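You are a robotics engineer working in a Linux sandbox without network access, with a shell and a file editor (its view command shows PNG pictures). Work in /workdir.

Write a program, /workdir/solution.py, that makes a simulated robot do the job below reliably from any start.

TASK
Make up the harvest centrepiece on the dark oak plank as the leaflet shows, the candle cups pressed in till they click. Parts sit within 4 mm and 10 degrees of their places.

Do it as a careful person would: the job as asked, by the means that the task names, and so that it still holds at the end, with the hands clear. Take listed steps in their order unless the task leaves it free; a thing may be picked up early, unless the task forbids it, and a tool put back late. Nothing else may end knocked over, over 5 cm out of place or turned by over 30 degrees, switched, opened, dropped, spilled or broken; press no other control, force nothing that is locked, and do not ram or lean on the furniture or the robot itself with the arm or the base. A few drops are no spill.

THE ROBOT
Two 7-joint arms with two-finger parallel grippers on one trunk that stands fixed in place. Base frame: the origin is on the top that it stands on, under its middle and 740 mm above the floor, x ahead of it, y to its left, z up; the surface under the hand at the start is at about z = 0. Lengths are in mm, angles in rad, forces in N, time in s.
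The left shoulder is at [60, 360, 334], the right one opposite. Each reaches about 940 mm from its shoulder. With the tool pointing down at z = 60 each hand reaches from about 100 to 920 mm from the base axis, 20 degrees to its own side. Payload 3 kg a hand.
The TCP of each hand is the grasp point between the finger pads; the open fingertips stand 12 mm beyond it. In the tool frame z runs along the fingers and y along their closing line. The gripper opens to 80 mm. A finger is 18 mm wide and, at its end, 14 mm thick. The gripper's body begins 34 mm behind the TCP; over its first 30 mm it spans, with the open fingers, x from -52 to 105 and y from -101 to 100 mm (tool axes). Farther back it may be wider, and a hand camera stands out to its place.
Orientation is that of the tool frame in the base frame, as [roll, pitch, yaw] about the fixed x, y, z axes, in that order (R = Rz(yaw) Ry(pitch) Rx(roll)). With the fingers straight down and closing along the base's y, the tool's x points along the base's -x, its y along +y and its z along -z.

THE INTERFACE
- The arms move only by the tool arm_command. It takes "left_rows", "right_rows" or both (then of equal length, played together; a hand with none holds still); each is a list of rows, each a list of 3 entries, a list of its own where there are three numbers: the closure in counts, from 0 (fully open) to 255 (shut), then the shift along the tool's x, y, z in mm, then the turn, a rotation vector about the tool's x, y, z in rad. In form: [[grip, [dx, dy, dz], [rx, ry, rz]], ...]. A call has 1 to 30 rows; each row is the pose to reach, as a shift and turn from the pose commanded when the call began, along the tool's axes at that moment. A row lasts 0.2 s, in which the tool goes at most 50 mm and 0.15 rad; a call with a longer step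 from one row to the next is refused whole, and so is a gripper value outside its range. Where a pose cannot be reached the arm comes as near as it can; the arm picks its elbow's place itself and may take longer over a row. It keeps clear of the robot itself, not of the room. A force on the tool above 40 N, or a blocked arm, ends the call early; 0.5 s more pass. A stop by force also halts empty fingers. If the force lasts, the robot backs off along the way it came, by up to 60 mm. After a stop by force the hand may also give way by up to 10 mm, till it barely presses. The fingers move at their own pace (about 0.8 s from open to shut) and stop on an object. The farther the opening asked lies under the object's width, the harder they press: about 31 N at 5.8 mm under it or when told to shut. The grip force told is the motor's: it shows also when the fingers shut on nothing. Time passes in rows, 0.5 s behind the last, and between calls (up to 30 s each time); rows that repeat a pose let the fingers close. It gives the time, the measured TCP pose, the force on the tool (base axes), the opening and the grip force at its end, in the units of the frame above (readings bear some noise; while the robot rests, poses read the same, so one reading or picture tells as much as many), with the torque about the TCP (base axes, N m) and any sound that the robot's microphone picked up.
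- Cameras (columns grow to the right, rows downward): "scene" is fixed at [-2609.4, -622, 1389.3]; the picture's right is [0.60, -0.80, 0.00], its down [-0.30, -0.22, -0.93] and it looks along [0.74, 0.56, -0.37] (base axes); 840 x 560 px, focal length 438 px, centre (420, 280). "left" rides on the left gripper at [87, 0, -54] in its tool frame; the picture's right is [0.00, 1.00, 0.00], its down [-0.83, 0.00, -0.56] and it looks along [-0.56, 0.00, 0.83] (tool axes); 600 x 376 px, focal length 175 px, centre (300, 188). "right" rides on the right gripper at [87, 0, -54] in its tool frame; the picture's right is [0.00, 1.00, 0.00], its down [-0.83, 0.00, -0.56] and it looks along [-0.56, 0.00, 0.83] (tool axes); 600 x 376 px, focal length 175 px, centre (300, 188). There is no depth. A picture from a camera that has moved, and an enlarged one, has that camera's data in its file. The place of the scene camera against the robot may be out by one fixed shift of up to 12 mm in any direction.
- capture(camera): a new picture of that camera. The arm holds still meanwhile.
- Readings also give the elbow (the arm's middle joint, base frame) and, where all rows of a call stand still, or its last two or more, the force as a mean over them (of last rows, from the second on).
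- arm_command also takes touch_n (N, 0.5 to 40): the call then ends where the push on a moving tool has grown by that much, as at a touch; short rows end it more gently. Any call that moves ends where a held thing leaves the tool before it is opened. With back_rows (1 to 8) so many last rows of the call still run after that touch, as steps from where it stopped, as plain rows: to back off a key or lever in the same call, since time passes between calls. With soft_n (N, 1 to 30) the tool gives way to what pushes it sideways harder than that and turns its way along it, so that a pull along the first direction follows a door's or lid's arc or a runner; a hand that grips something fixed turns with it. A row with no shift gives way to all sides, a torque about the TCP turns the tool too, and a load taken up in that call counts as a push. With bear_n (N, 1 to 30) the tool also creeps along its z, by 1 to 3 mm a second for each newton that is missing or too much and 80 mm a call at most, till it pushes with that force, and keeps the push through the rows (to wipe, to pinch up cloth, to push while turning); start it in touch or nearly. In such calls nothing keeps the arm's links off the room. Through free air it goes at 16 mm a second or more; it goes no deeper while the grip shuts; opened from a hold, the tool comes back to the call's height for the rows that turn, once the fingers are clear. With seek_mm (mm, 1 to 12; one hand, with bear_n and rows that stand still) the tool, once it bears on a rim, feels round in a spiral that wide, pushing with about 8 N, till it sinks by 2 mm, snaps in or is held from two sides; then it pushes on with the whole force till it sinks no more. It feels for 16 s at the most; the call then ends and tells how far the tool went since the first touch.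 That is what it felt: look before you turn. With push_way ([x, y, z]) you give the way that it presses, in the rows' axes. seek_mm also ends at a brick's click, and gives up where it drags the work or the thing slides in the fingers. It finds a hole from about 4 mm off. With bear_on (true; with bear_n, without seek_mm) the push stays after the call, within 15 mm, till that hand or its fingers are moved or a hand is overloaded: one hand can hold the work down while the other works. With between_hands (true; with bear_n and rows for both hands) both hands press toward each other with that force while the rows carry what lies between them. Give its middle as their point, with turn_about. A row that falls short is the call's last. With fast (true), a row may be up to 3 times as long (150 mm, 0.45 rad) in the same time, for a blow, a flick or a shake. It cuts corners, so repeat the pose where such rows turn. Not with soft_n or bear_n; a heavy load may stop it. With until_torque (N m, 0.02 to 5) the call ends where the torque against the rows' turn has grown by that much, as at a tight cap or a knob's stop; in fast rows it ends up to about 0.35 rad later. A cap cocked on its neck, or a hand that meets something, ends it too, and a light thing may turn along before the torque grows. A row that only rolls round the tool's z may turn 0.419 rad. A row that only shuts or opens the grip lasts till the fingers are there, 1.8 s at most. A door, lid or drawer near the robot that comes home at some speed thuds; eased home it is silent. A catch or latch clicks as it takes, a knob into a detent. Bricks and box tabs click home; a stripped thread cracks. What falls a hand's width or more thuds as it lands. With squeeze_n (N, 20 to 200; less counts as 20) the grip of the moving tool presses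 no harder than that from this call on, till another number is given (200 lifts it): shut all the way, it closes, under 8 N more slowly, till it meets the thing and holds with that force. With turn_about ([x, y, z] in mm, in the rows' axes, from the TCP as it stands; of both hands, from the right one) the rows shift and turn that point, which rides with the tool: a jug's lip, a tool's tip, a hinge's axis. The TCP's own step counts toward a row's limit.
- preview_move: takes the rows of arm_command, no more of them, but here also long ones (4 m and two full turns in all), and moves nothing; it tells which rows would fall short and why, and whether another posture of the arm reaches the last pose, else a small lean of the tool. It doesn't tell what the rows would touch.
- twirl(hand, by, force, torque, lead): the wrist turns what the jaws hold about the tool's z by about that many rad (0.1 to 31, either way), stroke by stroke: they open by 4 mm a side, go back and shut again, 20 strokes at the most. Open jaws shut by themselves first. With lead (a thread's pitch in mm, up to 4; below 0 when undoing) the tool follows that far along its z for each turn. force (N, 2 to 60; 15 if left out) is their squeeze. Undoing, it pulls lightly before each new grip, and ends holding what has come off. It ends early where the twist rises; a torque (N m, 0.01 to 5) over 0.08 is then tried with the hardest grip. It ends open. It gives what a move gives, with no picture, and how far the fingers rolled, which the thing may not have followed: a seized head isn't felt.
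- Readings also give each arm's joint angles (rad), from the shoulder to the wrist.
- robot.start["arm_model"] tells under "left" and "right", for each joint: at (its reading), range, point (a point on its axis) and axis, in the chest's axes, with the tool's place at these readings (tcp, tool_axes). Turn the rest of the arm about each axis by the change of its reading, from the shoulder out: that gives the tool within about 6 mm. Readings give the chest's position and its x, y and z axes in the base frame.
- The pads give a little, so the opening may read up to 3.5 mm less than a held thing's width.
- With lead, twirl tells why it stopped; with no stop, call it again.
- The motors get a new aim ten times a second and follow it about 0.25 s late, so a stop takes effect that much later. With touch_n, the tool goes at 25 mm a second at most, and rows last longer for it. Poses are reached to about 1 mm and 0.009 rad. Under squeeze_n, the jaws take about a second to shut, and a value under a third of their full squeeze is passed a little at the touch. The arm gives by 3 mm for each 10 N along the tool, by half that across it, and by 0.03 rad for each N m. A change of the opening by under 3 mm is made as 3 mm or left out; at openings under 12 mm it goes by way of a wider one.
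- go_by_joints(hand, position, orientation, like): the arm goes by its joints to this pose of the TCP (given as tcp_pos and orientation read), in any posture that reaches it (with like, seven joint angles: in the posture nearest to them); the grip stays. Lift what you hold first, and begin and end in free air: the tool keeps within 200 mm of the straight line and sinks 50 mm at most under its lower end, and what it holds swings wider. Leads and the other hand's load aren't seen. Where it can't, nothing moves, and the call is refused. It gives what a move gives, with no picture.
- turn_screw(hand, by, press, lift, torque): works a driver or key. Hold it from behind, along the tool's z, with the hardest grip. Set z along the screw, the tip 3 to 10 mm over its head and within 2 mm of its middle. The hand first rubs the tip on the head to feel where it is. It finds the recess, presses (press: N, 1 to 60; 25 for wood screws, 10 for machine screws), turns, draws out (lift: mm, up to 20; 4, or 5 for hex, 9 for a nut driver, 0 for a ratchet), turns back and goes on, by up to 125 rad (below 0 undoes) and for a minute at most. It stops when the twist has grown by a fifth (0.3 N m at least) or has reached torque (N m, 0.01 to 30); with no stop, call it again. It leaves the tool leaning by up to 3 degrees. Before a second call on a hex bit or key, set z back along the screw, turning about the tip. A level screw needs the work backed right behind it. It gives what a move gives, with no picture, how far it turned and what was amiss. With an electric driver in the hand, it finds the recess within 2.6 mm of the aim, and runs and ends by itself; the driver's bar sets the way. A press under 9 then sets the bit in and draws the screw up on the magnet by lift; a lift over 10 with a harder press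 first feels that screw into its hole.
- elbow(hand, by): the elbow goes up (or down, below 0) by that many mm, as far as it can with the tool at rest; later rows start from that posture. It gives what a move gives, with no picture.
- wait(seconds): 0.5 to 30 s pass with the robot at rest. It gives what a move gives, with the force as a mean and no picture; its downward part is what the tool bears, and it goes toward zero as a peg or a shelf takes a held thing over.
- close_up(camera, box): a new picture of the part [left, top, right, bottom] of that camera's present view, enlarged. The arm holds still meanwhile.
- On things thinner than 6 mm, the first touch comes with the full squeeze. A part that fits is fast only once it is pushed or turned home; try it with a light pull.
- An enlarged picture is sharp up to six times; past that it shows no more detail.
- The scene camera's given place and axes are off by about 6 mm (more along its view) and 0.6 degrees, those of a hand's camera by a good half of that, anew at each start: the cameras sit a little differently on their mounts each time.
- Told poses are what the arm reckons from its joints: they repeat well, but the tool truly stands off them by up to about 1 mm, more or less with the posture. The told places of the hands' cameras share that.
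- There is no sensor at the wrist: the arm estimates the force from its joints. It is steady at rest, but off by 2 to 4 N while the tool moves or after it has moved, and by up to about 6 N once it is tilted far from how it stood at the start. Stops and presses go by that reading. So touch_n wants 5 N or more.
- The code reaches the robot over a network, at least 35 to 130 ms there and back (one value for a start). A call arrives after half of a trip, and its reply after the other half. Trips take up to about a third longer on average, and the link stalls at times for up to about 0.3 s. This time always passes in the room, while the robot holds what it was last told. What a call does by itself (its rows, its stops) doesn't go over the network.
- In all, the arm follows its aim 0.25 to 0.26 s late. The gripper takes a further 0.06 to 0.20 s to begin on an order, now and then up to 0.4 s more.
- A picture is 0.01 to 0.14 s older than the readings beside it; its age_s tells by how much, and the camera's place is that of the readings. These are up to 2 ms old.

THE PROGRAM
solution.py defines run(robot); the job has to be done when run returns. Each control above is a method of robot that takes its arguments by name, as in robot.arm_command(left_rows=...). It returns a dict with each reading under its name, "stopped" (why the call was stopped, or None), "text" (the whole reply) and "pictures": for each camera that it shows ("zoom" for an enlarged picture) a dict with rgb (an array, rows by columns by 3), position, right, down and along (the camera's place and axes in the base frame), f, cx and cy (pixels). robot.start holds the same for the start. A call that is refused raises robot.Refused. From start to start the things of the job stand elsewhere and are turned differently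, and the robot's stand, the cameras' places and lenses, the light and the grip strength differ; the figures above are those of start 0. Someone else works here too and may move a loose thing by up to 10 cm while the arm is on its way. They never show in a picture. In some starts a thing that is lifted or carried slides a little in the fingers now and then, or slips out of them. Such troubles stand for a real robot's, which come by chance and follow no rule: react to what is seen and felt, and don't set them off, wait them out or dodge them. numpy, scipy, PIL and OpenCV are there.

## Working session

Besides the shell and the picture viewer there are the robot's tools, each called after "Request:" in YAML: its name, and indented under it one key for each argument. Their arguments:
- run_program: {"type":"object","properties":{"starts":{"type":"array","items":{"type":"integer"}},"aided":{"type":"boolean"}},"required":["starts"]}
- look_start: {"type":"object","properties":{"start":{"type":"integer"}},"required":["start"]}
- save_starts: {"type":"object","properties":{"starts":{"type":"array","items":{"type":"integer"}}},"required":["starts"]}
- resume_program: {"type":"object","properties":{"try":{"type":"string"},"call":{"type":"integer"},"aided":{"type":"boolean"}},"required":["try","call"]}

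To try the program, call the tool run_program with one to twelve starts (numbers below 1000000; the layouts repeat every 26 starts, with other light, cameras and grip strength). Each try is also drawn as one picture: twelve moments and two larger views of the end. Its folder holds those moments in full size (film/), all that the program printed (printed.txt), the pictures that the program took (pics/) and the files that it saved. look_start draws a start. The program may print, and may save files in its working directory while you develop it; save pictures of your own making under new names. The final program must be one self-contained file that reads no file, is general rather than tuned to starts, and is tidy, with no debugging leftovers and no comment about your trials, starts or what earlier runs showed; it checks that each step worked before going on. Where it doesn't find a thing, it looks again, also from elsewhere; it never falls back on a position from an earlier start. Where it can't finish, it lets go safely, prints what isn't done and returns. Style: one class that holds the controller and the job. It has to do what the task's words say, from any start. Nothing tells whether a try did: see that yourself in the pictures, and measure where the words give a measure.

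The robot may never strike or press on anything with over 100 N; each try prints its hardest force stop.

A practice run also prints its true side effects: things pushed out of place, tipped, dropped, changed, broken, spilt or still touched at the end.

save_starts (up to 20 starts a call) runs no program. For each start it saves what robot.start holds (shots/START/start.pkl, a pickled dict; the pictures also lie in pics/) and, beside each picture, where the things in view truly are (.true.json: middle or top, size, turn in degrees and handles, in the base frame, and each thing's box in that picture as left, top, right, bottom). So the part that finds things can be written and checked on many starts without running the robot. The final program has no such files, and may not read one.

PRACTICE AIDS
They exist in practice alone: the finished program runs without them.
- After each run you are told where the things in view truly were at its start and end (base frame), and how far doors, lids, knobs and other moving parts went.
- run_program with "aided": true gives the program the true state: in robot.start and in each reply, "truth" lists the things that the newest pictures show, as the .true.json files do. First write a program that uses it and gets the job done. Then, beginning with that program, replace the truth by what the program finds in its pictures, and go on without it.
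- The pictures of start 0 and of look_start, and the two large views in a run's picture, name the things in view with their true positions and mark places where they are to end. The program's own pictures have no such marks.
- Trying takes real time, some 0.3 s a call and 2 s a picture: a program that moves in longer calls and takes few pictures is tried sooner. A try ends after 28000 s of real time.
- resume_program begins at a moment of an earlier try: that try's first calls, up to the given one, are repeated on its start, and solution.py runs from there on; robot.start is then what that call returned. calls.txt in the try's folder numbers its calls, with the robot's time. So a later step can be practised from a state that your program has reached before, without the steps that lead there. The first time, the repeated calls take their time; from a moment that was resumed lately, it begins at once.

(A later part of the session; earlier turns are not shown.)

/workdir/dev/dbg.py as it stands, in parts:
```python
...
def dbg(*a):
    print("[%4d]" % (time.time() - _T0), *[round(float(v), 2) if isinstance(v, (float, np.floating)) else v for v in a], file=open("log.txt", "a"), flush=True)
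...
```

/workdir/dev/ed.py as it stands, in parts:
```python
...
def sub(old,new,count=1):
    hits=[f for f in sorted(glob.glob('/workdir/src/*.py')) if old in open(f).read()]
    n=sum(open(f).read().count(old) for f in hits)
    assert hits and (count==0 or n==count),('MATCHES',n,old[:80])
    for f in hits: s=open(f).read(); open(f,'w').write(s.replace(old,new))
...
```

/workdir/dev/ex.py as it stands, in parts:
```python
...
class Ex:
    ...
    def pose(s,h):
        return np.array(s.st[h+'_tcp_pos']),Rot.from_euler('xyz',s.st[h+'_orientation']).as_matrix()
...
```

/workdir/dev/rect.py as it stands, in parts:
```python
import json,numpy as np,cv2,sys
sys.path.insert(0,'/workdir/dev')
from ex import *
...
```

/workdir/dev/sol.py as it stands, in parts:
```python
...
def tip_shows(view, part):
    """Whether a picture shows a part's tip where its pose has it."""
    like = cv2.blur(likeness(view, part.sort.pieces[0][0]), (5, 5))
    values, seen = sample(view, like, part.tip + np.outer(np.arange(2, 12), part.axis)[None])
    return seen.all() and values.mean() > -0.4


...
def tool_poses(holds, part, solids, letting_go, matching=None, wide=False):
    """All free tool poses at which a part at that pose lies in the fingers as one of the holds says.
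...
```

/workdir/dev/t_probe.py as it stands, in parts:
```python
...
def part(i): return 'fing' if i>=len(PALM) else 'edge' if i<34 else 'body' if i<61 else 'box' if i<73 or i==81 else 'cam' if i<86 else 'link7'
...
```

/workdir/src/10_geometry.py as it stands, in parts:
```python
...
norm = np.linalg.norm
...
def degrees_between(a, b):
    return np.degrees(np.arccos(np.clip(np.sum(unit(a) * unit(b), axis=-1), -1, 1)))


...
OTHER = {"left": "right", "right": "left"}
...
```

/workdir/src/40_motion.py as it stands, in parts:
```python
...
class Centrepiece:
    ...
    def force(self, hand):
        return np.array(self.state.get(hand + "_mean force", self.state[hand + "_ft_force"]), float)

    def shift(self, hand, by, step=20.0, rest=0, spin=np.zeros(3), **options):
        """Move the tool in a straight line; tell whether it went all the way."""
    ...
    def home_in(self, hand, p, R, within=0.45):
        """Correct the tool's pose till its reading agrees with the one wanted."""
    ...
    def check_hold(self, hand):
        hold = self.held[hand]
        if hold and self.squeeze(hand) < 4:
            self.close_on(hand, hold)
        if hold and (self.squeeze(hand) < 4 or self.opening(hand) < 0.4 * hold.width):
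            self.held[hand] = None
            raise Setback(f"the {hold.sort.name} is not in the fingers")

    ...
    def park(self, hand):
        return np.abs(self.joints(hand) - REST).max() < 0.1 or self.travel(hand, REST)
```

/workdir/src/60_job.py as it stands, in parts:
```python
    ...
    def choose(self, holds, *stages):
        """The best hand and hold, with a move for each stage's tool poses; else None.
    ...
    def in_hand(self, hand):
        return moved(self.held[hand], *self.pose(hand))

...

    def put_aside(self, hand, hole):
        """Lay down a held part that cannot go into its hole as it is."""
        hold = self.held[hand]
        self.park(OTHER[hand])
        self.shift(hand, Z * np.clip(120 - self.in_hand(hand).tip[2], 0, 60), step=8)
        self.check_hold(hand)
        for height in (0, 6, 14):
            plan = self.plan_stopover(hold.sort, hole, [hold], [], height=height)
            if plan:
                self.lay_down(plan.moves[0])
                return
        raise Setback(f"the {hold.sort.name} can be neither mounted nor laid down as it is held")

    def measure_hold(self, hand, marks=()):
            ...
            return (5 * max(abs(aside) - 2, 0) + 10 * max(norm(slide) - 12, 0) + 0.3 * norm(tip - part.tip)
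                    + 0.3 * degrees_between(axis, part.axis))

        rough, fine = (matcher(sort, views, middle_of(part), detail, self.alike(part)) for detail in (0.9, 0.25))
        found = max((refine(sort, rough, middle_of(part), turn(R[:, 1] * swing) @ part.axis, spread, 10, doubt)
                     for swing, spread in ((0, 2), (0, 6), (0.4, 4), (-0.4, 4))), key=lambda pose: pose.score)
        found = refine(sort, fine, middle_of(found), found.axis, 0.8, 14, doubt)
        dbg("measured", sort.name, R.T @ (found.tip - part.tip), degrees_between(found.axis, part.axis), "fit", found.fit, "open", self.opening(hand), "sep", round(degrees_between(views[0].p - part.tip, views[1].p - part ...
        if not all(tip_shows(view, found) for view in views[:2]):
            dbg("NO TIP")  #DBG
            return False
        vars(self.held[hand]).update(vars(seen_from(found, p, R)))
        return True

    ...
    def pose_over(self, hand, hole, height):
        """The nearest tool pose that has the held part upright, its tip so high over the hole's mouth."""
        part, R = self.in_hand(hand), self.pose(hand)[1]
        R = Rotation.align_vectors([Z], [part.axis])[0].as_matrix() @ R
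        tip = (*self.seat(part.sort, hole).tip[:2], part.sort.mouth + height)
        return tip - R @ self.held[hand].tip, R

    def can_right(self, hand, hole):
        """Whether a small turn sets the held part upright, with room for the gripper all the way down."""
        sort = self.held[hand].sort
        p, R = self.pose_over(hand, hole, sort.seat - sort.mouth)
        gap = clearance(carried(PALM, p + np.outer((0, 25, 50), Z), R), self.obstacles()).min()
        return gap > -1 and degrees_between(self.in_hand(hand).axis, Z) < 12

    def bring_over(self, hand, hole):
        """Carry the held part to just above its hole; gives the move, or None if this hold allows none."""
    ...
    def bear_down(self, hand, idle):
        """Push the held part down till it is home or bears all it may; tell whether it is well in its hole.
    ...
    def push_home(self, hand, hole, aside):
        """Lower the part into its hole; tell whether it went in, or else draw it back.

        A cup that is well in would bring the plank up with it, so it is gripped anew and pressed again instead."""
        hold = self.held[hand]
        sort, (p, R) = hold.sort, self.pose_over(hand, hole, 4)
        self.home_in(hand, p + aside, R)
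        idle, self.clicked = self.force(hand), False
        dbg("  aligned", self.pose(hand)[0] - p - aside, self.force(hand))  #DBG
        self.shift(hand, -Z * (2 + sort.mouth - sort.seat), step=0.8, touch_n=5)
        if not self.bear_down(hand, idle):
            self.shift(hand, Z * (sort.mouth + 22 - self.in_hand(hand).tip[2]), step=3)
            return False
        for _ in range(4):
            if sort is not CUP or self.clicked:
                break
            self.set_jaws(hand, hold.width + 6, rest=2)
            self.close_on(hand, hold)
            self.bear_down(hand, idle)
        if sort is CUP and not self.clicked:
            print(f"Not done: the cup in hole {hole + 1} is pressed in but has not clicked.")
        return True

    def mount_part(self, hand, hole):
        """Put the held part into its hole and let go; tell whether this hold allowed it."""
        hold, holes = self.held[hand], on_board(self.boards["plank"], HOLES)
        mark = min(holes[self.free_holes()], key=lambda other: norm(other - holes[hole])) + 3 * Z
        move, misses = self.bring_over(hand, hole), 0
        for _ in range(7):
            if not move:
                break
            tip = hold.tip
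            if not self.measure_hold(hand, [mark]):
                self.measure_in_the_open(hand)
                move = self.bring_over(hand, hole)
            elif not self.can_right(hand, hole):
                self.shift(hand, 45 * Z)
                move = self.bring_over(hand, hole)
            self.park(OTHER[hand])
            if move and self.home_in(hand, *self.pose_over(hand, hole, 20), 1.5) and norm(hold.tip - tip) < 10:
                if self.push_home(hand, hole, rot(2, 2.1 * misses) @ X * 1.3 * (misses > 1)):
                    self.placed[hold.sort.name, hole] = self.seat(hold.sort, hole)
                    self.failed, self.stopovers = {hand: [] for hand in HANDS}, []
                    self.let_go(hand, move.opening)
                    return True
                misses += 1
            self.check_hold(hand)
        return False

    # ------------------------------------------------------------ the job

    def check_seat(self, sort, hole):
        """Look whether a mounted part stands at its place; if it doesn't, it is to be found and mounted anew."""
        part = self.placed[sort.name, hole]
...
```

```bash
cd /workdir && cat src/50_look.py; cat dev/ed.py dev/build.sh dev/dbg.py
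```

```text
    # ------------------------------------------------------------ taking pictures

    def picture(self, hand, box=CLEAR_VIEW):
        shot = self.robot.close_up(camera=hand, box=[float(v) for v in box])["pictures"]["zoom"]
        axes = np.column_stack([shot["right"], shot["down"], shot["along"]])
        colours, other = hues(shot["rgb"]), self.arm_balls(OTHER[hand], laden=False)
        fingers = carried(finger_balls(self.opening(OTHER[hand])), *self.pose(OTHER[hand]))[:, None]
        tint = self.tint.setdefault(hand, np.median(colours, (1, 2), keepdims=True))
        view = SimpleNamespace(hand=hand, rgb=shot["rgb"], hues=colours - tint, likeness={}, plain=None, screens=[],
                               f=shot["f"], centre=np.array([shot["cx"], shot["cy"]]) - 0.5,
                               told=(np.array(shot["position"], float), Rotation.from_matrix(axes).as_matrix()),
                               robot=np.vstack([link_balls(hand, self.joints(hand)), other[:-len(fingers)]]),
                               fingers=(fingers[..., :3] + (fingers[..., 3:] + 1) * directions(12)).reshape(2, -1, 3))
        self.shots = view.n = getattr(self, "shots", 0) + 1  #DBG
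        return self.inform(view)

    def inform(self, view):
        """Give a picture what is known by now of its camera and of the large things."""
        view.boards = [corners(board_solid(name, place)) for name, place in self.boards.items()]
        view.furniture = [*view.fingers, *map(corners, MAST + PLINTHS[2::4] + PLINTHS[3::4])]
        if self.leaflet is not None:
            view.furniture.append(on_board(self.leaflet, LEAFLET_CORNERS))
        view.extent, view.foreign = self.extent, None
        return remount(view, self.mount[view.hand])

    def picture_of(self, hand, points, border):
        """An enlarged picture of the points and so many mm around them, once the arm is at rest."""
        self.state = self.robot.wait(seconds=0.5)
        camera = camera_on(*self.pose(hand))
        pixels = project(camera, np.atleast_2d(points)[:, None] + border * np.vstack([camera.R.T, -camera.R.T]))
        low, high = pixels.min((0, 1)), pixels.max((0, 1))
        half = PICTURE / 2 * np.clip(((high - low) / PICTURE).max(), 1 / 6, 1)
        middle = np.clip((low + high) / 2, half, PICTURE - half)
        return self.picture(hand, np.concatenate([middle - half, middle + half]))

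    def camera_posture(self, hand, target, eye, yaws=range(-150, 181, 30)):
        """A posture with the hand's camera at the eye point and the target in the clear part of its picture."""
        R = np.array([tool_axes(yaw, pitch) for yaw in yaws for pitch in (-60, -45, -22, 0, 25)])
        p = eye - R @ CAMERA_AT
        cost = least_awkwardness(hand, p, R) + degrees_between(R[:, :, 0], self.pose(hand)[1][:, 0]) / 300
        order = [k for k in np.argsort(cost) if cost[k] < 4 and in_clear_view(camera_on(p[k], R[k]), target, 45)]
        found = (self.best_posture(hand, p[k], R[k]) for k in order[:8])
        return next((posture for posture in found if posture and posture.cost < 5), None)

    def hidden(self, hand, eyes, points, solids):
        """The share of the points that the other arm and the solids hide from each eye point, or nearly do."""
        along = np.linspace(0.03, 1, 45)[:, None] ** 1.5
        rays = points[:, None] + along * (eyes[:, None, None] - points[:, None])
        rays = np.concatenate([rays, np.full(rays.shape[:-1] + (1,), 1.5)], -1)
        arm = self.arm_balls(OTHER[hand], laden=False)
        blocked = (clearance(rays, solids) < 0) | np.array([gap_between(bundle, arm) < 0 for bundle in rays])
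        return (blocked + 0.3 * (clearance(rays + along * (0, 0, 0, 30), solids) < 0)).mean(1)

    def look_around(self, hand, points, border, count, heights, without=None, earlier=()):
        """Pictures of the points from several sides, from about these angles above the level."""
        target = points.mean(0)
        ways = np.array([rot(2, np.radians(around)) @ rot(1, -np.radians(up)) @ X
                         for up in heights for around in range(0, 360, 20)] * 3)
        ranges = np.repeat((290, 220, 380), len(ways) // 3)
        eyes = target + ways * ranges[:, None]
        own = 6 * self.hidden(hand, eyes, points, self.obstacles(without)[2:]) + self.random.uniform(0, 0.3, len(eyes))
        own += np.abs(np.degrees(np.arcsin(ways[:, 2])) - heights[0]) / 20 + np.abs(ranges - 280) / 200
        own[eyes[:, 0] < 60] = np.inf
        views = list(earlier)
        while len(views) < count:
            cost = own + sum(np.maximum(62 - degrees_between(ways, view.p - target), 0) ** 3 / 7000 for view in views)
            if cost.min() > 5:
                break
            k = np.where(cost <= 5, cost + norm(eyes - self.pose(hand)[0], axis=1) / 600, np.inf).argmin()
            own[k] = np.inf
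            posture = self.camera_posture(hand, target, eyes[k])
            if posture and self.travel(hand, posture.q):
                views.append(self.picture_of(hand, points, border))
                views[-1].screens = [part_points(part.sort, part.tip, part.axis) for part in self.parts()
                                     if part is not without and (middle_of(part) - target)[:2] @ ways[k, :2] > 0]
        return views

    def look_with_either(self, points, border, count, heights, without=None):
        """As look_around, with the hand that reaches better and if need be with the other too."""
        views = []
        for hand in sorted(HANDS, key=lambda hand: abs(norm((points.mean(0) - shoulder(hand))[:2]) - 400)):
            if len(views) < count and self.park(OTHER[hand]):
                views = self.look_around(hand, points, border, count, heights, without, views)
        return views

    # ------------------------------------------------------------ finding the things

    def survey(self):
        """Pictures of the whole bench from above; each camera's first one shows mostly its bare top."""
        views = []
        for hand in HANDS:
            self.park(OTHER[hand])
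            aside = self.random.uniform(-40, 40, 3) * (1, 1, 0) * (hand in self.tint)
            for x, y, pitch in ((290, 110, -20), (430, 220, -20), (430, 380, 0), (430, 520, -20), (290, 580, -20)):
                R = tool_axes(0, pitch)
                posture = self.best_posture(hand, (x, SIDE[hand] * y, 480) + aside - R @ CAMERA_AT, R)
                if posture and self.travel(hand, posture.q):
                    views.append(self.picture(hand))
        if len(views) < 7:
            raise Setback("the cameras cannot be brought over the bench")
        return views

    def free_holes(self):
        return [k for k in range(len(HOLES)) if not any(hole == k for _, hole in self.placed)]

    def move_plank(self, place):
        """Note a new place of the plank, and with it of what is mounted on it."""
        if "plank" in self.boards:
            old = self.boards["plank"]
            R = rot(2, place[2] - old[2])
            p = on_board(place, (0, 0, 0)) - R @ on_board(old, (0, 0, 0))
            self.placed = {key: moved(part, p, R) for key, part in self.placed.items()}
        self.boards["plank"] = np.array(place)

    def sight_holes(self, views, reach):
        holes = on_board(self.boards["plank"], HOLES)
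        sightings = [(view, k, find_hole(view, holes[k], HOLE_RADII[k], reach))
                     for view in views for k in self.free_holes()]
        return [sighting for sighting in sightings if sighting[2] is not None]

    def calibrate(self):
        """Find how the cameras sit on the hands, from the plank's holes seen from all sides."""
        views, holes = [], on_board(self.boards["plank"], HOLES)
        for hand in HANDS:
            self.park(OTHER[hand])
            side = SIDE[hand]
            for yaw, eye in ((80 * side, (60, -130 * side, 270)), (0, (-20, 0, 300)),
                             (-80 * side, (60, 130 * side, 270)), (-150 * side, (170, 40 * side, 270))):
                posture = self.camera_posture(hand, holes.mean(0), holes.mean(0) + eye, (yaw - 20, yaw, yaw + 20))
                if posture and self.travel(hand, posture.q):
                    views.append(self.picture_of(hand, holes, 20))
        sightings = self.sight_holes(views, 18)
        if min(sum(view.hand == hand for view, _, _ in sightings) for hand in HANDS) < 12:
            raise Setback("the plank's holes are not to be seen")

        def misses(x):
            for view in views:
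                remount(view, x[3:9] if view.hand == "left" else x[9:])
            return np.concatenate([hole_misses(sightings, x[:3]), x[3:] * np.tile(np.repeat((0.08, 50), 3), 2)])

        fit = least_squares(misses, np.concatenate([self.boards["plank"], np.zeros(12)]), loss="soft_l1", x_scale="jac")
        dbg("calib", len(views), len(sightings), fit.fun.std(), fit.x[:3], fit.x[3:6], fit.x[9:12])  #DBG
        self.move_plank(fit.x[:3])
        self.mount = {"left": fit.x[3:9], "right": fit.x[9:]}

    def anchor(self, views, reach=7):
        """Make the plank's place and these pictures agree on its holes; tell whether any were seen."""
        sightings, old = self.sight_holes(views, reach), self.boards["plank"]
        eyes = [view.p for view in views]

        def misses(x):
            for view, eye, error in zip(views, eyes, x[3:].reshape(-1, 3)):
                view.p = eye + error
            return np.concatenate([hole_misses(sightings, old + x[:3]), x[:3] * (0.2, 0.2, 30), 0.3 * x[3:]])

        if sightings:
            fit = least_squares(misses, np.zeros(3 + 3 * len(views)), loss="soft_l1", x_scale="jac")
            misses(fit.x)
            self.move_plank(old + fit.x[:3])
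            dbg("  anchor", [(v.n, [k for w, k, _ in sightings if w is v]) for v in views], fit.x[:2], np.degrees(fit.x[2]), fit.x[3:], "max", abs(fit.fun).max())  #DBG
        else: dbg("  anchor NONE", [v.n for v in views])  #DBG
        return bool(sightings)

    def find_boards(self, views, xs, ys):
        plank = find_board(views, "plank", xs, ys, [])
        if plank is None:
            raise Setback("the plank is not to be seen")
        if self.placed:
            self.move_plank(max(half_turns(plank), key=lambda place: np.cos(place[2] - self.boards["plank"][2])))
        else:
            self.move_plank(max(half_turns(plank), key=lambda place: hole_darkness(views, place)))
        taken, blocks = [board_solid("plank", plank)], []
        for _ in range(2):
            block = find_board(views, "candle block", xs, ys, taken)
            if block is None:
                raise Setback("a block is not to be seen")
            taken.append(board_solid("gourd block", block))
            blocks += half_turns(block)
        if "candle block" in self.boards:
            sockets = on_board(self.boards["candle block"], CANDLE_SOCKETS)
            candles = min(blocks, key=lambda place: norm(on_board(place, CANDLE_SOCKETS) - sockets))
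        else:
            candles = max(blocks, key=lambda place: candle_redness(views, place))
        gourds = max(blocks, key=lambda place: norm(place[:2] - candles[:2]))
        self.boards.update({"candle block": candles, "gourd block": fit_board(views, "gourd block", gourds)})
        self.leaflet = find_leaflet(views)
        for view in views:
            self.inform(view)

    def wanted(self, sort):
        """How many parts of a sort have yet to be found."""
        return (sum(needed is sort for step in STEPS for needed, _ in step)
                - sum(part.sort is sort for part in self.parts() + list(self.held.values()) if part))

    def candidates(self, sort, views, xs, ys):
        """Poses at which one more part of a sort may be, the likeliest first."""
        for home, socket in zip((TALL, SHORT, SHORT), on_board(self.boards["candle block"], CANDLE_SOCKETS)):
            if home is sort and all(norm(other.tip - socket) > 10 for other in self.loose):
                part = upright(sort, socket)
                part.fit = 0.15 + agreement(part, showing(views, middle_of(part)), socket_level(part))
                yield part
        for near in spot(sort, views, xs, ys, self.parts()):
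            yield find_pose(sort, showing(views, near), near, 1.5, self.parts())

    def find_parts(self, views, xs, ys):
        """Note the loose parts; a place where a close look has found nothing is the last choice."""
        self.loose = []
        for sort in (SHORT, POSY, GOURDS[1], GOURDS[3], CUP, GOURDS[2], GOURDS[0], TALL):
            for _ in range(self.wanted(sort)):
                found = []
                for part in self.candidates(sort, views, xs, ys):
                    part.trust = part.fit - 0.3 * sum(other is sort and norm(place - middle_of(part)) < 20
                                                      for other, place in self.vain_looks)
                    dbg("  spot", sort.name, middle_of(part), "tilt", degrees_between(part.axis, Z), "fit", part.fit, part.trust)  #DBG
                    found += [part] * bool(part.fit > 0.1)
                    if part.trust > 0.25:
                        break
                self.loose += sorted(found, key=lambda part: -part.trust)[:1]

    def take_stock(self):
        """Look over the whole bench and note where everything is."""
        views = self.survey()
        dbg("stock", dump("survey", slim(views)))  #DBG
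        right, left, depth = self.extent = bench_extent(views)
        dbg("extent", self.extent)  #DBG
        xs, ys = np.arange(-20.0, depth - 30, 4), np.arange(right, left, 4)
        self.find_boards(views, xs, ys)
        if not self.mount["left"].any():
            self.loose = [upright(TALL, socket) for socket in on_board(self.boards["candle block"], CANDLE_SOCKETS)]
            self.calibrate()
            self.find_boards([self.inform(view) for view in views], xs, ys)
        self.anchor(views)
        self.find_parts(views, xs, ys)
        self.in_doubt = False

    def alike(self, part):
        return [other for other in self.parts() if other.sort is part.sort and other is not part]

    def examine(self, part):
        """Take a close look at how a loose part lies."""
        sort, near = part.sort, middle_of(part)
        standing = socket_level(part) > 0
        points = part.tip + np.outer(np.linspace(0.3 if standing else 0.1, 0.9, 5), part.axis * sort.length)
        views = self.look_with_either(points, 45, 3, (52, 68), part)
        if len(views) < 2:
            raise Setback(f"no camera gets a look at the {sort.name}")
        if standing:
            match = matcher(sort, views, near, 0.4, self.alike(part), socket_level(part))
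            found = refine(sort, match, near, Z, 2, 14,
                           lambda tip, axis: 100 * abs(tip[2] - part.tip[2]) + 3 * degrees_between(axis, Z))
        else:
            found = find_pose(sort, views, near, known=self.alike(part))
        dbg("examine", sort.name, middle_of(found), middle_of(found) - near, "tilt", degrees_between(found.axis, Z), "fit", found.fit, dump("examine", (slim(views), found)))  #DBG
        if found.fit < 0.25 or norm(middle_of(found) - near) > 25:
            self.vain_looks.append((sort, near))
            raise Setback(f"the {sort.name} is not where it was")
        part.tip, part.axis = found.tip, found.axis

import glob
def sub(old,new,count=1):
    hits=[f for f in sorted(glob.glob('/workdir/src/*.py')) if old in open(f).read()]
    n=sum(open(f).read().count(old) for f in hits)
    assert hits and (count==0 or n==count),('MATCHES',n,old[:80])
    for f in hits: s=open(f).read(); open(f,'w').write(s.replace(old,new))
def fn(text):
    """replace whole function(s)/method(s) by name; the first def in text names the one replaced"""
    import re
    text=text.strip('\n')+'\n'
    m=re.match(r'( *)def (\w+)\(',text); ind,name=m.groups()
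    rm(name,text,ind)
def rm(name,text='',ind=None):
    import re
    for f in sorted(glob.glob('/workdir/src/*.py')):
        s=open(f).read(); m=re.search(r'^(%s)def %s\('%(' *' if ind is None else ind,name),s,re.M)
        if m:
            L=s[m.start():].split('\n'); k=1; i=m.group(1)
            while k<len(L) and (not L[k].strip() or L[k].startswith(i+' ')): k+=1
            if text:
                while not L[k-1].strip(): k-=1
            open(f,'w').write(s[:m.start()]+text+'\n'.join(L[k:])); return
    raise Exception('no '+name)
cd /workdir; cat dev/dbg.py src/*.py > solution.py; cp solution.py dev/sol.py; for f in "$@"; do cat $f >> solution.py; done
import os; os.environ["OPENBLAS_NUM_THREADS"]="1"
import sys, time, pickle
import numpy as np
np.set_printoptions(precision=2, suppress=True, linewidth=200)
_T0 = time.time(); _N = [0]
def dbg(*a):
    print("[%4d]" % (time.time() - _T0), *[round(float(v), 2) if isinstance(v, (float, np.floating)) else v for v in a], file=open("log.txt", "a"), flush=True)
def dump(name, obj):
    _N[0] += 1
    pickle.dump(obj, open("d%03d_%s.pkl" % (_N[0], name), "wb"))
    return _N[0]
def slim(views):
    from types import SimpleNamespace
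    return [SimpleNamespace(**{**vars(v), 'hues': None, 'likeness': {}, 'plain': None, 'foreign': None, 'tint': (hues(v.rgb) - v.hues)[:, :1, :1].copy()}) for v in views]
def show(b):
    return 'NONE' if not b else '%s%.0f/l%s/a%.0f/s%.0f/h%.1f/o%.0f' % (b.hand[0].upper(), b.cost, ','.join('%.0f' % degrees_between(m.R[:, 2], -Z) for m in b.moves), np.degrees(np.arctan2(b.hold.axis[0], -b.hold.axis[2])), np.degrees(np.arcsin(b.hold.axis[1])), b.hold.cost, b.moves[0].opening - b.hold.width) + "/w%.0f" % b.hold.width
```

```bash
cd /workdir && cat dev/lg.sh; grep -n "SHORT" runs/026_start41/log.txt | head; grep -v "  push" runs/026_start41/log.txt | grep -n -B8 -A25 "SHORT" | cut -c1-220 | head -70
```

```text
# compact log: lg.sh RUN_START
python3 - "$@" <<'PY'
import sys,re
f='/workdir/runs/%s/log.txt'%sys.argv[1].replace('_','_start'); out=[]; lo=int(sys.argv[2]) if len(sys.argv)>2 else 0; hi=int(sys.argv[3]) if len(sys.argv)>3 else 1e9
skip=('socket','spot','anchor [','aligned','calib') if len(sys.argv)<5 else ()
for l in open(f):
    if not re.match(r'\[ *\d+\]',l): continue
    t=int(l[1:l.index(']')]); s=re.sub(r' +',' ',l[l.index(']')+1:].strip()).replace('[ ','[').replace(' ]',']')
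    if not lo<=t<=hi or s.startswith(skip): continue
    s=re.sub(r'stopped in row (\d+) \(\w+ hand\): the force on the tool changed.*got','TOUCH',s)
    if s.startswith('push'):
        m=re.match(r'push (\S+) \[(\S+) (\S+) (\S+)\]',s); x='%.1f/%.0f'%(float(m[1]),float(m[4]))+('(%.0f)'%((float(m[2])**2+float(m[3])**2)**.5) if abs(float(m[2]))+abs(float(m[3]))>4 else '')+('!' if 'True' in s else '')
        if out[-1].startswith(' push'): out[-1]+=' '+x
        else: out.append(' push '+x)
    elif out and out[-1].startswith(' push') and s.startswith('shift') and ('TOUCH None' in s or 'None snap' in s): out[-1]+=' T'*('TOUCH' in s)
    else: out.append(('%d '%t if s[:4] in('====','SETB','stoc') else '')+(s.split('[')[0] if s.startswith('over') else s[:170]))
print('\n'.join(out))
PY
195:[1646] SHORT left [  0.65  -0.07 -16.24] [-0.55  0.17 15.14] own 54.81 other 522.37 490.37 plinth 60.0 mast 60.0 joint 0.12
196:[1647] SHORT left [  0.55  -0.17 -15.14] [-0.55  0.07 15.24] own 54.85 other 522.26 490.34 plinth 60.0 mast 60.0 joint 0.12
197:[1648] SHORT left [  0.55  -0.07 -15.24] [-0.55  0.07 15.14] own 54.86 other 522.28 490.34 plinth 60.0 mast 60.0 joint 0.12
198:[1649] SHORT left [  0.55  -0.07 -15.14] [-0.55  0.07 15.14] own 54.86 other 522.28 490.34 plinth 60.0 mast 60.0 joint 0.12
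199:[1649] SHORT left [  0.55  -0.07 -15.14] [-0.55  0.07 15.14] own 54.86 other 522.28 490.34 plinth 60.0 mast 60.0 joint 0.12
200:[1650] SHORT left [  0.55  -0.07 -15.14] [-0.55  0.07 15.24] own 54.85 other 522.26 490.34 plinth 60.0 mast 60.0 joint 0.12
202:[1652] SHORT left [ -0.  -0. -24.] [-0.1 -0.3 22.9] own 54.93 other 522.18 489.87 plinth 60.0 mast 60.0 joint 0.12
245:[1736] SHORT left [ -0.26  -0.05 -15.97] [-0.14  0.15 13.87] own 55.23 other 523.18 490.43 plinth 60.0 mast 60.0 joint 0.12
246:[1737] SHORT left [  0.14  -0.15 -13.87] [-0.04  0.15 13.97] own 55.29 other 523.19 490.43 plinth 60.0 mast 60.0 joint 0.12
247:[1738] SHORT left [  0.04  -0.15 -13.97] [-0.04  0.15 13.97] own 55.29 other 523.19 490.43 plinth 60.0 mast 60.0 joint 0.12
143-[1543] ===== white gourd 5 t 1233.1 cpu 188.14
144-[1559] examine white gourd [388.86 466.03  21.67] [-1.34 -1.97 -0.83] tilt 54.79 fit 0.8 28
145-[1568] direct 0 L9/l47,8/a-8/s0/h0.6/o18/w46
146-[1576]   check 108 1.39 0.86
147-[1582]   shut 42.3 17.6 [-0.05  0.08 -0.47] [ 2.75 -1.99  0.61]
148-[1586] over L7/l8/a-8/s0/h0.6/o12/w46 [ 1.41 -0.37 -0.96  2.84  2.54 -0.46 -2.99]
149-[1638]   anchor [(109, [5]), (110, [5, 6])] [-0.08  0.7 ] -0.04 [-0.04 -0.02 -0.04  0.08 -0.29  0.27] max 0.14
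150-[1639] measured white gourd [-3.11 -0.23 -3.29] 3.22 fit 0.26 open 42.0 sep 67 29
151:[1646] SHORT left [  0.65  -0.07 -16.24] [-0.55  0.17 15.14] own 54.81 other 522.37 490.37 plinth 60.0 mast 60.0 joint 0.12
152:[1647] SHORT left [  0.55  -0.17 -15.14] [-0.55  0.07 15.24] own 54.85 other 522.26 490.34 plinth 60.0 mast 60.0 joint 0.12
153:[1648] SHORT left [  0.55  -0.07 -15.24] [-0.55  0.07 15.14] own 54.86 other 522.28 490.34 plinth 60.0 mast 60.0 joint 0.12
154:[1649] SHORT left [  0.55  -0.07 -15.14] [-0.55  0.07 15.14] own 54.86 other 522.28 490.34 plinth 60.0 mast 60.0 joint 0.12
155:[1649] SHORT left [  0.55  -0.07 -15.14] [-0.55  0.07 15.14] own 54.86 other 522.28 490.34 plinth 60.0 mast 60.0 joint 0.12
156:[1650] SHORT left [  0.55  -0.07 -15.14] [-0.55  0.07 15.24] own 54.85 other 522.26 490.34 plinth 60.0 mast 60.0 joint 0.12
157-[1650]   aligned [-0.55  0.07 15.24] [ 0.8 -0.6  0.3]
158:[1652] SHORT left [ -0.  -0. -24.] [-0.1 -0.3 22.9] own 54.93 other 522.18 489.87 plinth 60.0 mast 60.0 joint 0.12
159-[1728]   anchor [(111, [5]), (112, [5])] [ 0.05 -0.15] -0.0 [-0.09  0.07  0.1   0.07 -0.   -0.08] max 0.03
160-[1729] measured white gourd [ 0.2  -0.06 -0.34] 0.48 fit 0.28 open 42.0 sep 67 30
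161:[1736] SHORT left [ -0.26  -0.05 -15.97] [-0.14  0.15 13.87] own 55.23 other 523.18 490.43 plinth 60.0 mast 60.0 joint 0.12
162:[1737] SHORT left [  0.14  -0.15 -13.87] [-0.04  0.15 13.97] own 55.29 other 523.19 490.43 plinth 60.0 mast 60.0 joint 0.12
163:[1738] SHORT left [  0.04  -0.15 -13.97] [-0.04  0.15 13.97] own 55.29 other 523.19 490.43 plinth 60.0 mast 60.0 joint 0.12
164:[1739] SHORT left [  0.04  -0.15 -13.97] [-0.04  0.15 13.97] own 55.29 other 523.19 490.43 plinth 60.0 mast 60.0 joint 0.12
165:[1739] SHORT left [  0.04  -0.15 -13.97] [-0.04  0.15 13.97] own 55.29 other 523.19 490.43 plinth 60.0 mast 60.0 joint 0.12
166:[1740] SHORT left [  0.04  -0.15 -13.97] [-0.04  0.15 13.97] own 55.29 other 523.19 490.43 plinth 60.0 mast 60.0 joint 0.12
167-[1740]   aligned [-0.04  0.15 13.97] [ 0.4  0.1 -0.9]
168:[1742] SHORT left [ -0.  -0. -24.] [ 0.1 -0.2 22.8] own 55.57 other 523.28 490.65 plinth 60.0 mast 60.0 joint 0.12
169-[1813]   anchor [(113, [5]), (114, [5])] [ 0.15 -0.09] -0.04 [-0.01  0.05  0.09 -0.05 -0.01  0.05] max 0.03
170-[1814] measured white gourd [-0.25  0.63 -0.19] 0.8 fit 0.34 open 42.0 sep 67 31
171:[1821] SHORT left [ -0.55  -1.53 -16.14] [ 0.55  0.73 15.04] own 55.02 other 523.1 491.2 plinth 60.0 mast 60.0 joint 0.12
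172:[1822] SHORT left [ -0.55  -0.73 -15.04] [ 0.55  0.63 15.04] own 55.08 other 523.0 491.2 plinth 60.0 mast 60.0 joint 0.12
173:[1823] SHORT left [ -0.55  -0.63 -15.04] [ 0.55  0.63 15.04] own 55.08 other 523.0 491.2 plinth 60.0 mast 60.0 joint 0.12
174:[1823] SHORT left [ -0.55  -0.63 -15.04] [ 0.55  0.63 15.04] own 55.08 other 523.0 491.2 plinth 60.0 mast 60.0 joint 0.12
175:[1824] SHORT left [ -0.55  -0.63 -15.04] [ 0.55  0.63 15.04] own 55.08 other 523.0 491.2 plinth 60.0 mast 60.0 joint 0.12
176:[1825] SHORT left [ -0.55  -0.63 -15.04] [ 0.55  0.63 15.04] own 55.08 other 523.0 491.2 plinth 60.0 mast 60.0 joint 0.12
177-[1825]   aligned [ 0.55  0.63 15.04] [ 2.5 -0.9 -0.8]
178:[1827] SHORT left [ -0.  -0. -24.] [ 0.2  0.1 22.9] own 55.22 other 523.38 491.15 plinth 60.0 mast 60.0 joint 0.12
179-[1908]   anchor [(115, [5]), (116, [5])] [-0.15 -0.04] 0.05 [ 0.05  0.05  0.1   0.01 -0.03 -0.03] max 0.03
180-[1909] measured white gourd [ 0.29 -0.03  0.33] 0.26 fit 0.31 open 42.0 sep 67 32
181:[1917] SHORT left [  1.79  -0.25 -15.88] [-1.79  0.15 15.88] own 54.33 other 523.17 490.79 plinth 60.0 mast 60.0 joint 0.11
182:[1918] SHORT left [  1.79  -0.15 -15.88] [-1.79  0.15 15.88] own 54.33 other 523.17 490.79 plinth 60.0 mast 60.0 joint 0.11
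183:[1919] SHORT left [  1.79  -0.15 -15.88] [-1.79  0.25 15.88] own 54.27 other 523.26 490.79 plinth 60.0 mast 60.0 joint 0.11
184:[1920] SHORT left [  1.79  -0.25 -15.88] [-1.79  0.25 15.88] own 54.27 other 523.26 490.79 plinth 60.0 mast 60.0 joint 0.11
185:[1920] SHORT left [  1.79  -0.25 -15.88] [-1.79  0.25 15.88] own 54.27 other 523.26 490.79 plinth 60.0 mast 60.0 joint 0.11
186:[1921] SHORT left [  1.79  -0.25 -15.88] [-1.79  0.15 15.88] own 54.33 other 523.17 490.79 plinth 60.0 mast 60.0 joint 0.11
187-[1921]   aligned [-1.79  0.15 15.88] [ 0.8 -0.8 -0.9]
188:[1923] SHORT left [ -0.  -0. -24.] [ 0.   0.1 24. ] own 54.27 other 523.26 490.79 plinth 60.0 mast 60.0 joint 0.11
189-[1997]   anchor [(117, [5]), (118, [5])] [0.07 0.1 ] -0.03 [-0.    0.02  0.03 -0.03 -0.06  0.  ] max 0.02
190-[1998] measured white gourd [ 0.12 -0.06 -0.16] 0.11 fit 0.3 open 42.0 sep 67 33
191:[2005] SHORT left [ -0.66   0.72 -16.11] [ 0.56 -0.72 14.91] own 54.44 other 523.95 490.56 plinth 60.0 mast 60.0 joint 0.11
192:[2006] SHORT left [ -0.56   0.72 -14.91] [ 0.56 -0.92 14.91] own 54.56 other 523.76 490.56 plinth 60.0 mast 60.0 joint 0.11
193:[2006] SHORT left [ -0.56   0.92 -14.91] [ 0.56 -0.82 14.91] own 54.5 other 523.85 490.56 plinth 60.0 mast 60.0 joint 0.11
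194:[2007] SHORT left [ -0.56   0.82 -14.91] [ 0.56 -0.82 14.91] own 54.5 other 523.85 490.56 plinth 60.0 mast 60.0 joint 0.11
195:[2008] SHORT left [ -0.56   0.82 -14.91] [ 0.56 -0.82 14.91] own 54.5 other 523.85 490.56 plinth 60.0 mast 60.0 joint 0.11
196:[2009] SHORT left [ -0.56   0.82 -14.91] [ 0.56 -0.82 14.91] own 54.5 other 523.85 490.56 plinth 60.0 mast 60.0 joint 0.11
197-[2009]   aligned [ 0.56 -0.82 14.91] [ 1.3 -1.1 -0.7]
198:[2011] SHORT left [ -0.  -0. -24.] [ 0.   0.1 22.7] own 54.54 other 524.22 490.82 plinth 60.0 mast 60.0 joint 0.11
199-[2087]   anchor [(119, [5]), (120, [5])] [0.02 0.03] -0.01 [ 0.04 -0.14 -0.23 -0.05  0.13  0.11] max 0.07
200-[2088] measured white gourd [-0.21  0.16  0.06] 0.17 fit 0.31 open 42.0 sep 67 34
201:[2094] SHORT left [ -0.91  -1.52 -15.89] [ 1.01  1.52 15.99] own 54.62 other 523.78 490.79 plinth 60.0 mast 60.0 joint 0.11
202:[2095] SHORT left [ -1.01  -1.52 -15.99] [ 1.01  1.52 15.89] own 54.64 other 523.8 490.79 plinth 60.0 mast 60.0 joint 0.11
203:[2096] SHORT left [ -1.01  -1.52 -15.89] [ 1.01  1.52 15.89] own 54.64 other 523.8 490.79 plinth 60.0 mast 60.0 joint 0.11
204:[2096] SHORT left [ -1.01  -1.52 -15.89] [ 1.01  1.52 15.89] own 54.64 other 523.8 490.79 plinth 60.0 mast 60.0 joint 0.11
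205:[2097] SHORT left [ -1.01  -1.52 -15.89] [ 1.01  1.52 15.89] own 54.64 other 523.8 490.79 plinth 60.0 mast 60.0 joint 0.11
206:[2098] SHORT left [ -1.01  -1.52 -15.89] [ 1.01  1.52 15.89] own 54.64 other 523.8 490.79 plinth 60.0 mast 60.0 joint 0.11
207-[2098]   aligned [ 1.01  1.52 15.89] [ 0.6 -0.2 -1.3]
208:[2099] SHORT left [ -0.  -0. -24.] [-0.1  0.1 22.9] own 54.53 other 524.09 490.55 plinth 60.0 mast 60.0 joint 0.11
209-[2170]   anchor [(121, [5]), (122, [5])] [-0.09 -0.01] 0.03 [ 0.04 -0.05 -0.07 -0.    0.05  0.03] max 0.02
210-[2171] measured white gourd [ 0.09 -0.1   0.05] 0.16 fit 0.29 open 42.0 sep 67 35
211:[2178] SHORT left [  1.37  -0.11 -16.31] [-1.17  0.41 15.11] own 54.61 other 523.85 489.96 plinth 60.0 mast 60.0 joint 0.11
212:[2179] SHORT left [  1.17  -0.41 -15.11] [-1.17  0.21 15.11] own 54.61 other 523.78 489.5 plinth 60.0 mast 60.0 joint 0.11
```

```bash
cd /workdir && cat runs/02[67]_start*/log.txt | grep "measured" | sed -E 's/.*measured ([a-z ]+) \[.*fit ([-0-9.]+).*/\2 \1/' | sort -n | head -20
```

```text
-0.21 green gourd
-0.16 white gourd
-0.08 white gourd
-0.02 white gourd
0.0 white gourd
[ 586]   shift left [0. 0. 0.] stopped in row 1 (left hand): the force on the tool passed its limit at 40 N (the readings are from after the stop); the commanded pose is now the measured one None [-0.61 -0.58  1.59]
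[ 760] SWING right stopped (right hand): the held thing left the tool; the commanded pose is now the measured one None [ 0.28 -0.32  0.22  1.98  0.12  0.6  -2.26] [ 0.07  0.14 -0.15  0.66  0.06  0.24 -0.81]
[ 835]   shift right [ 0.  0. 30.] stopped in row 6 (right hand): the held thing left the tool; the commanded pose is now the measured one None [ 1.5 -0.9  0.8]
[ 922]   shift left [ 39.65 -11.46  17.93] stopped in row 6 (left hand): the arm was blocked; the commanded pose is now the measured one None [ 0.2 -1.8  1.1]
[1106]   shift left [ 0.  0. 30.] stopped in row 5 (left hand): the held thing left the tool; the commanded pose is now the measured one None [ 1.2 -0.7 -1.7]
[1337]   shift right [ 0.  0. 60.] stopped in row 5 (right hand): the held thing left the tool; the commanded pose is now the measured one None [ 0.9 -0.1 -3.2]
0.02 green gourd
0.03 white gourd
0.06 heather posy
0.07 white gourd
0.12 green gourd
0.13 white gourd
0.15 striped gourd
0.16 green gourd
0.18 green gourd
```

```bash
cd /workdir && python3 - <<'E'
import glob,re
for f in sorted(glob.glob('runs/02[4567]_start*/log.txt')):
    L=open(f).read().split('\n')
    for i,l in enumerate(L):
        m=re.search(r'\] measured (.*) fit (\S+)',l)
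        if m and float(m[2])<0.2:
            nxt=[x for x in L[i+1:i+60] if re.search('verify|SETBACK|measured |NO TIP|NO MEAS|laid|=====',x)][:2]
            print(f[5:16],re.sub(' +',' ',l[7:]))
            for x in nxt: print('       ->',re.sub(' +',' ',x[7:130]))
E
```

```text
025_start12 measured green gourd [-82.59 37.56 -54.82] 107.32 fit -0.07 open 42.8 sep 71 33
       -> NO TIP
       -> measured green gourd [-35.93 -0.04 -78.96] 66.68 fit -0.46 open 42.8 sep 94 34
025_start12 measured green gourd [-35.93 -0.04 -78.96] 66.68 fit -0.46 open 42.8 sep 94 34
       -> NO TIP
       -> measured green gourd [ 0.41 0.27 -0.75] 0.52 fit 0.27 open 42.8 sep 53 35
025_start26 measured green gourd [3.61 0.28 1.41] 1.52 fit 0.07 open 40.5 sep 67 36
       -> verify green gourd [-0.22 0.08 -0.62] 2.21 fit 0.65 37
       -> ===== striped gourd 8 t 1609.5 cpu 303.11
025_start28 measured green gourd [-0.24 0.98 -1.43] 1.06 fit 0.17 open 40.6 sep 54 34
       -> verify green gourd [ 0.33 0.82 -0.86] 1.77 fit 0.52 35
       -> ===== striped gourd 8 t 1552.0 cpu 307.39
025_start30 measured green gourd [ 3.9 2.96 -7.19] 6.78 fit 0.04 open 42.8 sep 116 34
       -> NO TIP
       -> measured green gourd [ 1.12 0.89 -1.01] 1.05 fit -0.01 open 42.8 sep 77 35
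025_start30 measured green gourd [ 1.12 0.89 -1.01] 1.05 fit -0.01 open 42.8 sep 77 35
       -> NO TIP
       -> measured green gourd [-3.75 -0.37 -2.17] 4.76 fit 0.26 open 42.8 sep 86 36
025_start31 measured heather posy [ 1.36 -2.43 0.7 ] 2.75 fit 0.05 open 15.0 sep 51 13
       -> verify heather posy [-1.57 -0.29 3.51] 3.4 fit 0.4 14
       -> ===== tall candle 2 t 810.7 cpu 215.28
025_start39 measured white gourd [-1.29 1.03 0.1 ] 0.63 fit 0.13 open 41.6 sep 62 29
       -> verify white gourd [0.66 0.43 0.48] 1.02 fit 0.82 30
       -> ===== orange gourd 6 t 1429.8 cpu 319.13
026_start28 measured green gourd [-0.53 -0.19 -1.19] 0.96 fit 0.18 open 42.6 sep 54 36
       -> verify green gourd [ 0.74 -0.2 -0.84] 0.53 fit 0.67 37
       -> ===== striped gourd 8 t 1760.3 cpu 301.95
026_start31 measured heather posy [ 1.12 -0.72 15.22] 20.53 fit 0.19 open 15.0 sep 36 15
       -> measured heather posy [ -0.7 -1.89 -12.61] 16.63 fit 0.5 open 15.0 sep 52 16
       -> measured heather posy [ 0.66 -0.88 3.87] 12.16 fit 0.26 open 15.0 sep 52 17
026_start31 measured heather posy [-6.57 -0.29 9.78] 3.73 fit 0.06 open 15.0 sep 69 18
       -> NO TIP
       -> measured heather posy [-2.6 4.24 -6.64] 18.42 fit 0.43 open 15.0 sep 52 19
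026_start35 measured white gourd [-0.36 1.59 -0.39] 1.9 fit 0.19 open 41.6 sep 82 29
       -> verify white gourd [-0.45 -0.14 0.34] 1.19 fit 0.68 30
       -> ===== orange gourd 6 t 1398.4 cpu 254.85
026_start35 measured green gourd [ 0.31 0.4 -1.58] 2.4 fit 0.02 open 42.1 sep 96 37
       -> verify green gourd [-0.3 -0.51 -0.75] 0.75 fit 0.54 38
       -> ===== striped gourd 8 t 1792.1 cpu 301.22
026_start36 measured white gourd [-2.96 4.44 1.99] 8.74 fit 0.18 open 40.0 sep 53 29
       -> laid [ 604.78 -349.6 2.24] 57.27 [1.6 1.3 2.2]
       -> ===== white gourd 5 t 1305.8 cpu 156.81
026_start36 measured white gourd [-1.85 0.22 0.7 ] 0.9 fit 0.19 open 41.4 sep 94 31
       -> verify white gourd [ 0.09 0.05 -0.04] 0.03 fit 0.58 32
       -> ===== orange gourd 6 t 1437.5 cpu 166.44
026_start40 measured green gourd [-5.58 -1.96 -1.32] 18.23 fit -0.21 open 42.3 sep 70 34
       -> measured green gourd [4.61 1.45 0.7 ] 17.48 fit 0.49 open 41.9 sep 63 35
       -> verify green gourd [-0.27 -0.46 -1.06] 0.93 fit 0.64 36
027_start42 measured white gourd [ 0.66 -0.37 -1.11] 4.5 fit -0.16 open 43.2 sep 72 28
       -> verify white gourd [0.35 0.17 0.92] 3.65 fit 0.71 29
       -> ===== orange gourd 6 t 1171.4 cpu 90.97
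027_start43 measured white gourd [-2.37 3.1 1.64] 5.81 fit 0.0 open 41.3 sep 65 28
       -> verify white gourd [-0.57 -0.2 0.08] 1.63 fit 0.75 29
       -> ===== orange gourd 6 t 1200.0 cpu 137.3
027_start43 measured green gourd [-0.83 0.28 -1.03] 2.55 fit 0.16 open 41.6 sep 68 35
       -> verify green gourd [ 0.59 -0.51 -0.59] 0.49 fit 0.68 36
       -> ===== striped gourd 8 t 1503.9 cpu 152.89
027_start43 measured striped gourd [-1.22 -1.04 -1.86] 1.88 fit 0.15 open 40.3 sep 97 38
       -> verify striped gourd [ 1.21 -0.21 -0.54] 1.35 fit 0.54 39
       -> verify heather posy [1.81 0.55 1.78] 1.39 fit 0.45 40
027_start47 measured white gourd [ 2.37 -0.22 0.14] 5.94 fit -0.08 open 42.2 sep 53 28
       -> verify white gourd [-0.28 0.44 0.65] 3.44 fit 0.71 29
       -> ===== orange gourd 6 t 1190.8 cpu 111.41
027_start47 measured green gourd [-0.03 -0.27 -1.55] 3.02 fit 0.12 open 42.2 sep 88 35
       -> verify green gourd [-0.17 -0.05 -0.95] 0.59 fit 0.73 36
       -> ===== striped gourd 8 t 1470.0 cpu 162.94
027_start52 measured white gourd [ 0.99 -1.15 -4.42] 7.07 fit 0.13 open 42.0 sep 97 30
       -> verify white gourd [0.4 0.06 0.01] 0.55 fit 0.68 31
       -> ===== orange gourd 6 t 1263.1 cpu 129.92
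027_start55 measured white gourd [ 41.62 -19.37 1.99] 53.65 fit 0.03 open 43.6 sep 87 32
       -> NO TIP
       -> measured white gourd [-0.74 -4.25 -0.09] 4.1 fit 0.26 open 43.2 sep 86 33
027_start55 measured white gourd [ 4.04 3.18 -8.09] 22.5 fit -0.02 open 43.2 sep 71 34
       -> laid [ 284.79 -162.97 10.02] 56.89 [-0.2 -0.4 -1. ]
       -> ===== white gourd 5 t 1620.7 cpu 260.27
027_start59 measured white gourd [-1.72 -0.13 -3.4 ] 6.1 fit 0.19 open 41.6 sep 70 24
       -> verify white gourd [-0.6 -0.35 -0.05] 0.97 fit 0.71 25
       -> ===== orange gourd 6 t 1114.1 cpu 124.14
027_start64 measured white gourd [ 0.26 -0.93 1.16] 0.63 fit 0.07 open 42.1 sep 87 27
       -> verify white gourd [ 0.26 -0.36 0.35] 0.45 fit 0.72 28
       -> ===== orange gourd 6 t 1180.3 cpu 121.31
```

```bash
cd /workdir && cat > /tmp/e1.py <<'E'
import sys; sys.path.insert(0,'/workdir/dev')
from ed import *
sub('''        if not all(tip_shows(view, found) for view in views[:2]):
            dbg("NO TIP")  #DBG''','''        far_fetched = found.fit < 0.1 and degrees_between(found.axis, part.axis) > 12
        if far_fetched or not all(tip_shows(view, found) for view in views[:2]):
            dbg("NO TIP")  #DBG''')
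sub('''        self.home_in(hand, p + aside, R)
        idle, self.clicked = self.force(hand), False
        dbg("  aligned", self.pose(hand)[0] - p - aside, self.force(hand))  #DBG
        self.shift(hand, -Z * (2 + sort.mouth - sort.seat), step=0.8, touch_n=5)
        if not self.bear_down(hand, idle):
''','''        aligned = self.home_in(hand, p + 16 * Z, R, 1.5) and self.home_in(hand, p + aside, R)
        idle, self.clicked = self.force(hand), False
        dbg("  aligned", self.pose(hand)[0] - p - aside, self.force(hand), aligned)  #DBG
        if aligned:
            self.shift(hand, -Z * (2 + sort.mouth - sort.seat), step=0.8, touch_n=5)
        if not (aligned and self.bear_down(hand, idle)):
''')
sub('''            if move and self.home_in(hand, *self.pose_over(hand, hole, 20), 1.5) and norm(hold.tip - tip) < 10:
''','''            if move and norm(hold.tip - tip) < 10:
''')
sub('''                misses += 1
            self.check_hold(hand)
''','''                misses += 1
                if misses % 2 == 0:
                    self.failed[hand].append((move.p + move.height * Z, move.R))
                    move = self.bring_over(hand, hole)
            elif move:
                self.home_in(hand, *self.pose_over(hand, hole, 20), 1.5)
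            self.check_hold(hand)
''')
sub('''            elif not self.can_right(hand, hole):
                self.shift(hand, 45 * Z)
''','''            elif not self.can_right(hand, hole):
''')
sub('''        hold = self.held[hand]
        for _ in range(4):
            self.park(OTHER[hand])
            plan = self.choose([hold], tool_poses([hold], self.seat''','''        hold = self.held[hand]
        self.lift_clear(hand)
        for _ in range(4):
            plan = self.choose([hold], tool_poses([hold], self.seat''')
sub('''        hold = self.held[hand]
        self.park(OTHER[hand])
        self.shift(hand, 45 * Z)
''','''        hold = self.held[hand]
        self.lift_clear(hand)
''')
sub('''        self.park(OTHER[hand])
        self.shift(hand, Z * np.clip(120 - self.in_hand(hand).tip[2], 0, 60), step=8)
        self.check_hold(hand)
''','''        self.lift_clear(hand)
''')
sub('''    def put_aside(self, hand, hole):''','''    def lift_clear(self, hand):
        """Take the other arm out of the way, and raise a part that is held low."""
        self.park(OTHER[hand])
        rise = min(100 - self.in_hand(hand).tip[2], 50)
        if rise > 15:
            self.shift(hand, rise * Z, step=8)
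        self.check_hold(hand)

    def put_aside(self, hand, hole):''')
E
python3 /tmp/e1.py && sh dev/build.sh && grep -n "mouth\|seat" src/20_things.py && sed -n '/def mount_part/,/the job/p' src/60_job.py
```

```text
13:def sort_of_part(name, pieces, middle, grips, mouth, seat):
19:    mouth, seat: the tip's level above the bench where it enters and where it is home
25:                           mouth=mouth, seat=seat, length=pieces[-1][1][-1][0], points=np.vstack(hulls),
    def mount_part(self, hand, hole):
        """Put the held part into its hole and let go; tell whether this hold allowed it."""
        hold, holes = self.held[hand], on_board(self.boards["plank"], HOLES)
        mark = min(holes[self.free_holes()], key=lambda other: norm(other - holes[hole])) + 3 * Z
        move, misses = self.bring_over(hand, hole), 0
        for _ in range(7):
            if not move:
                break
            tip = hold.tip
            if not self.measure_hold(hand, [mark]):
                self.measure_in_the_open(hand)
                move = self.bring_over(hand, hole)
            elif not self.can_right(hand, hole):
                move = self.bring_over(hand, hole)
            self.park(OTHER[hand])
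            if move and norm(hold.tip - tip) < 10:
                if self.push_home(hand, hole, rot(2, 2.1 * misses) @ X * 1.3 * (misses > 1)):
                    self.placed[hold.sort.name, hole] = self.seat(hold.sort, hole)
                    self.failed, self.stopovers = {hand: [] for hand in HANDS}, []
                    self.let_go(hand, move.opening)
                    return True
                misses += 1
                if misses % 2 == 0:
                    self.failed[hand].append((move.p + move.height * Z, move.R))
                    move = self.bring_over(hand, hole)
            elif move:
                self.home_in(hand, *self.pose_over(hand, hole, 20), 1.5)
            self.check_hold(hand)
        return False

    # ------------------------------------------------------------ the job
```

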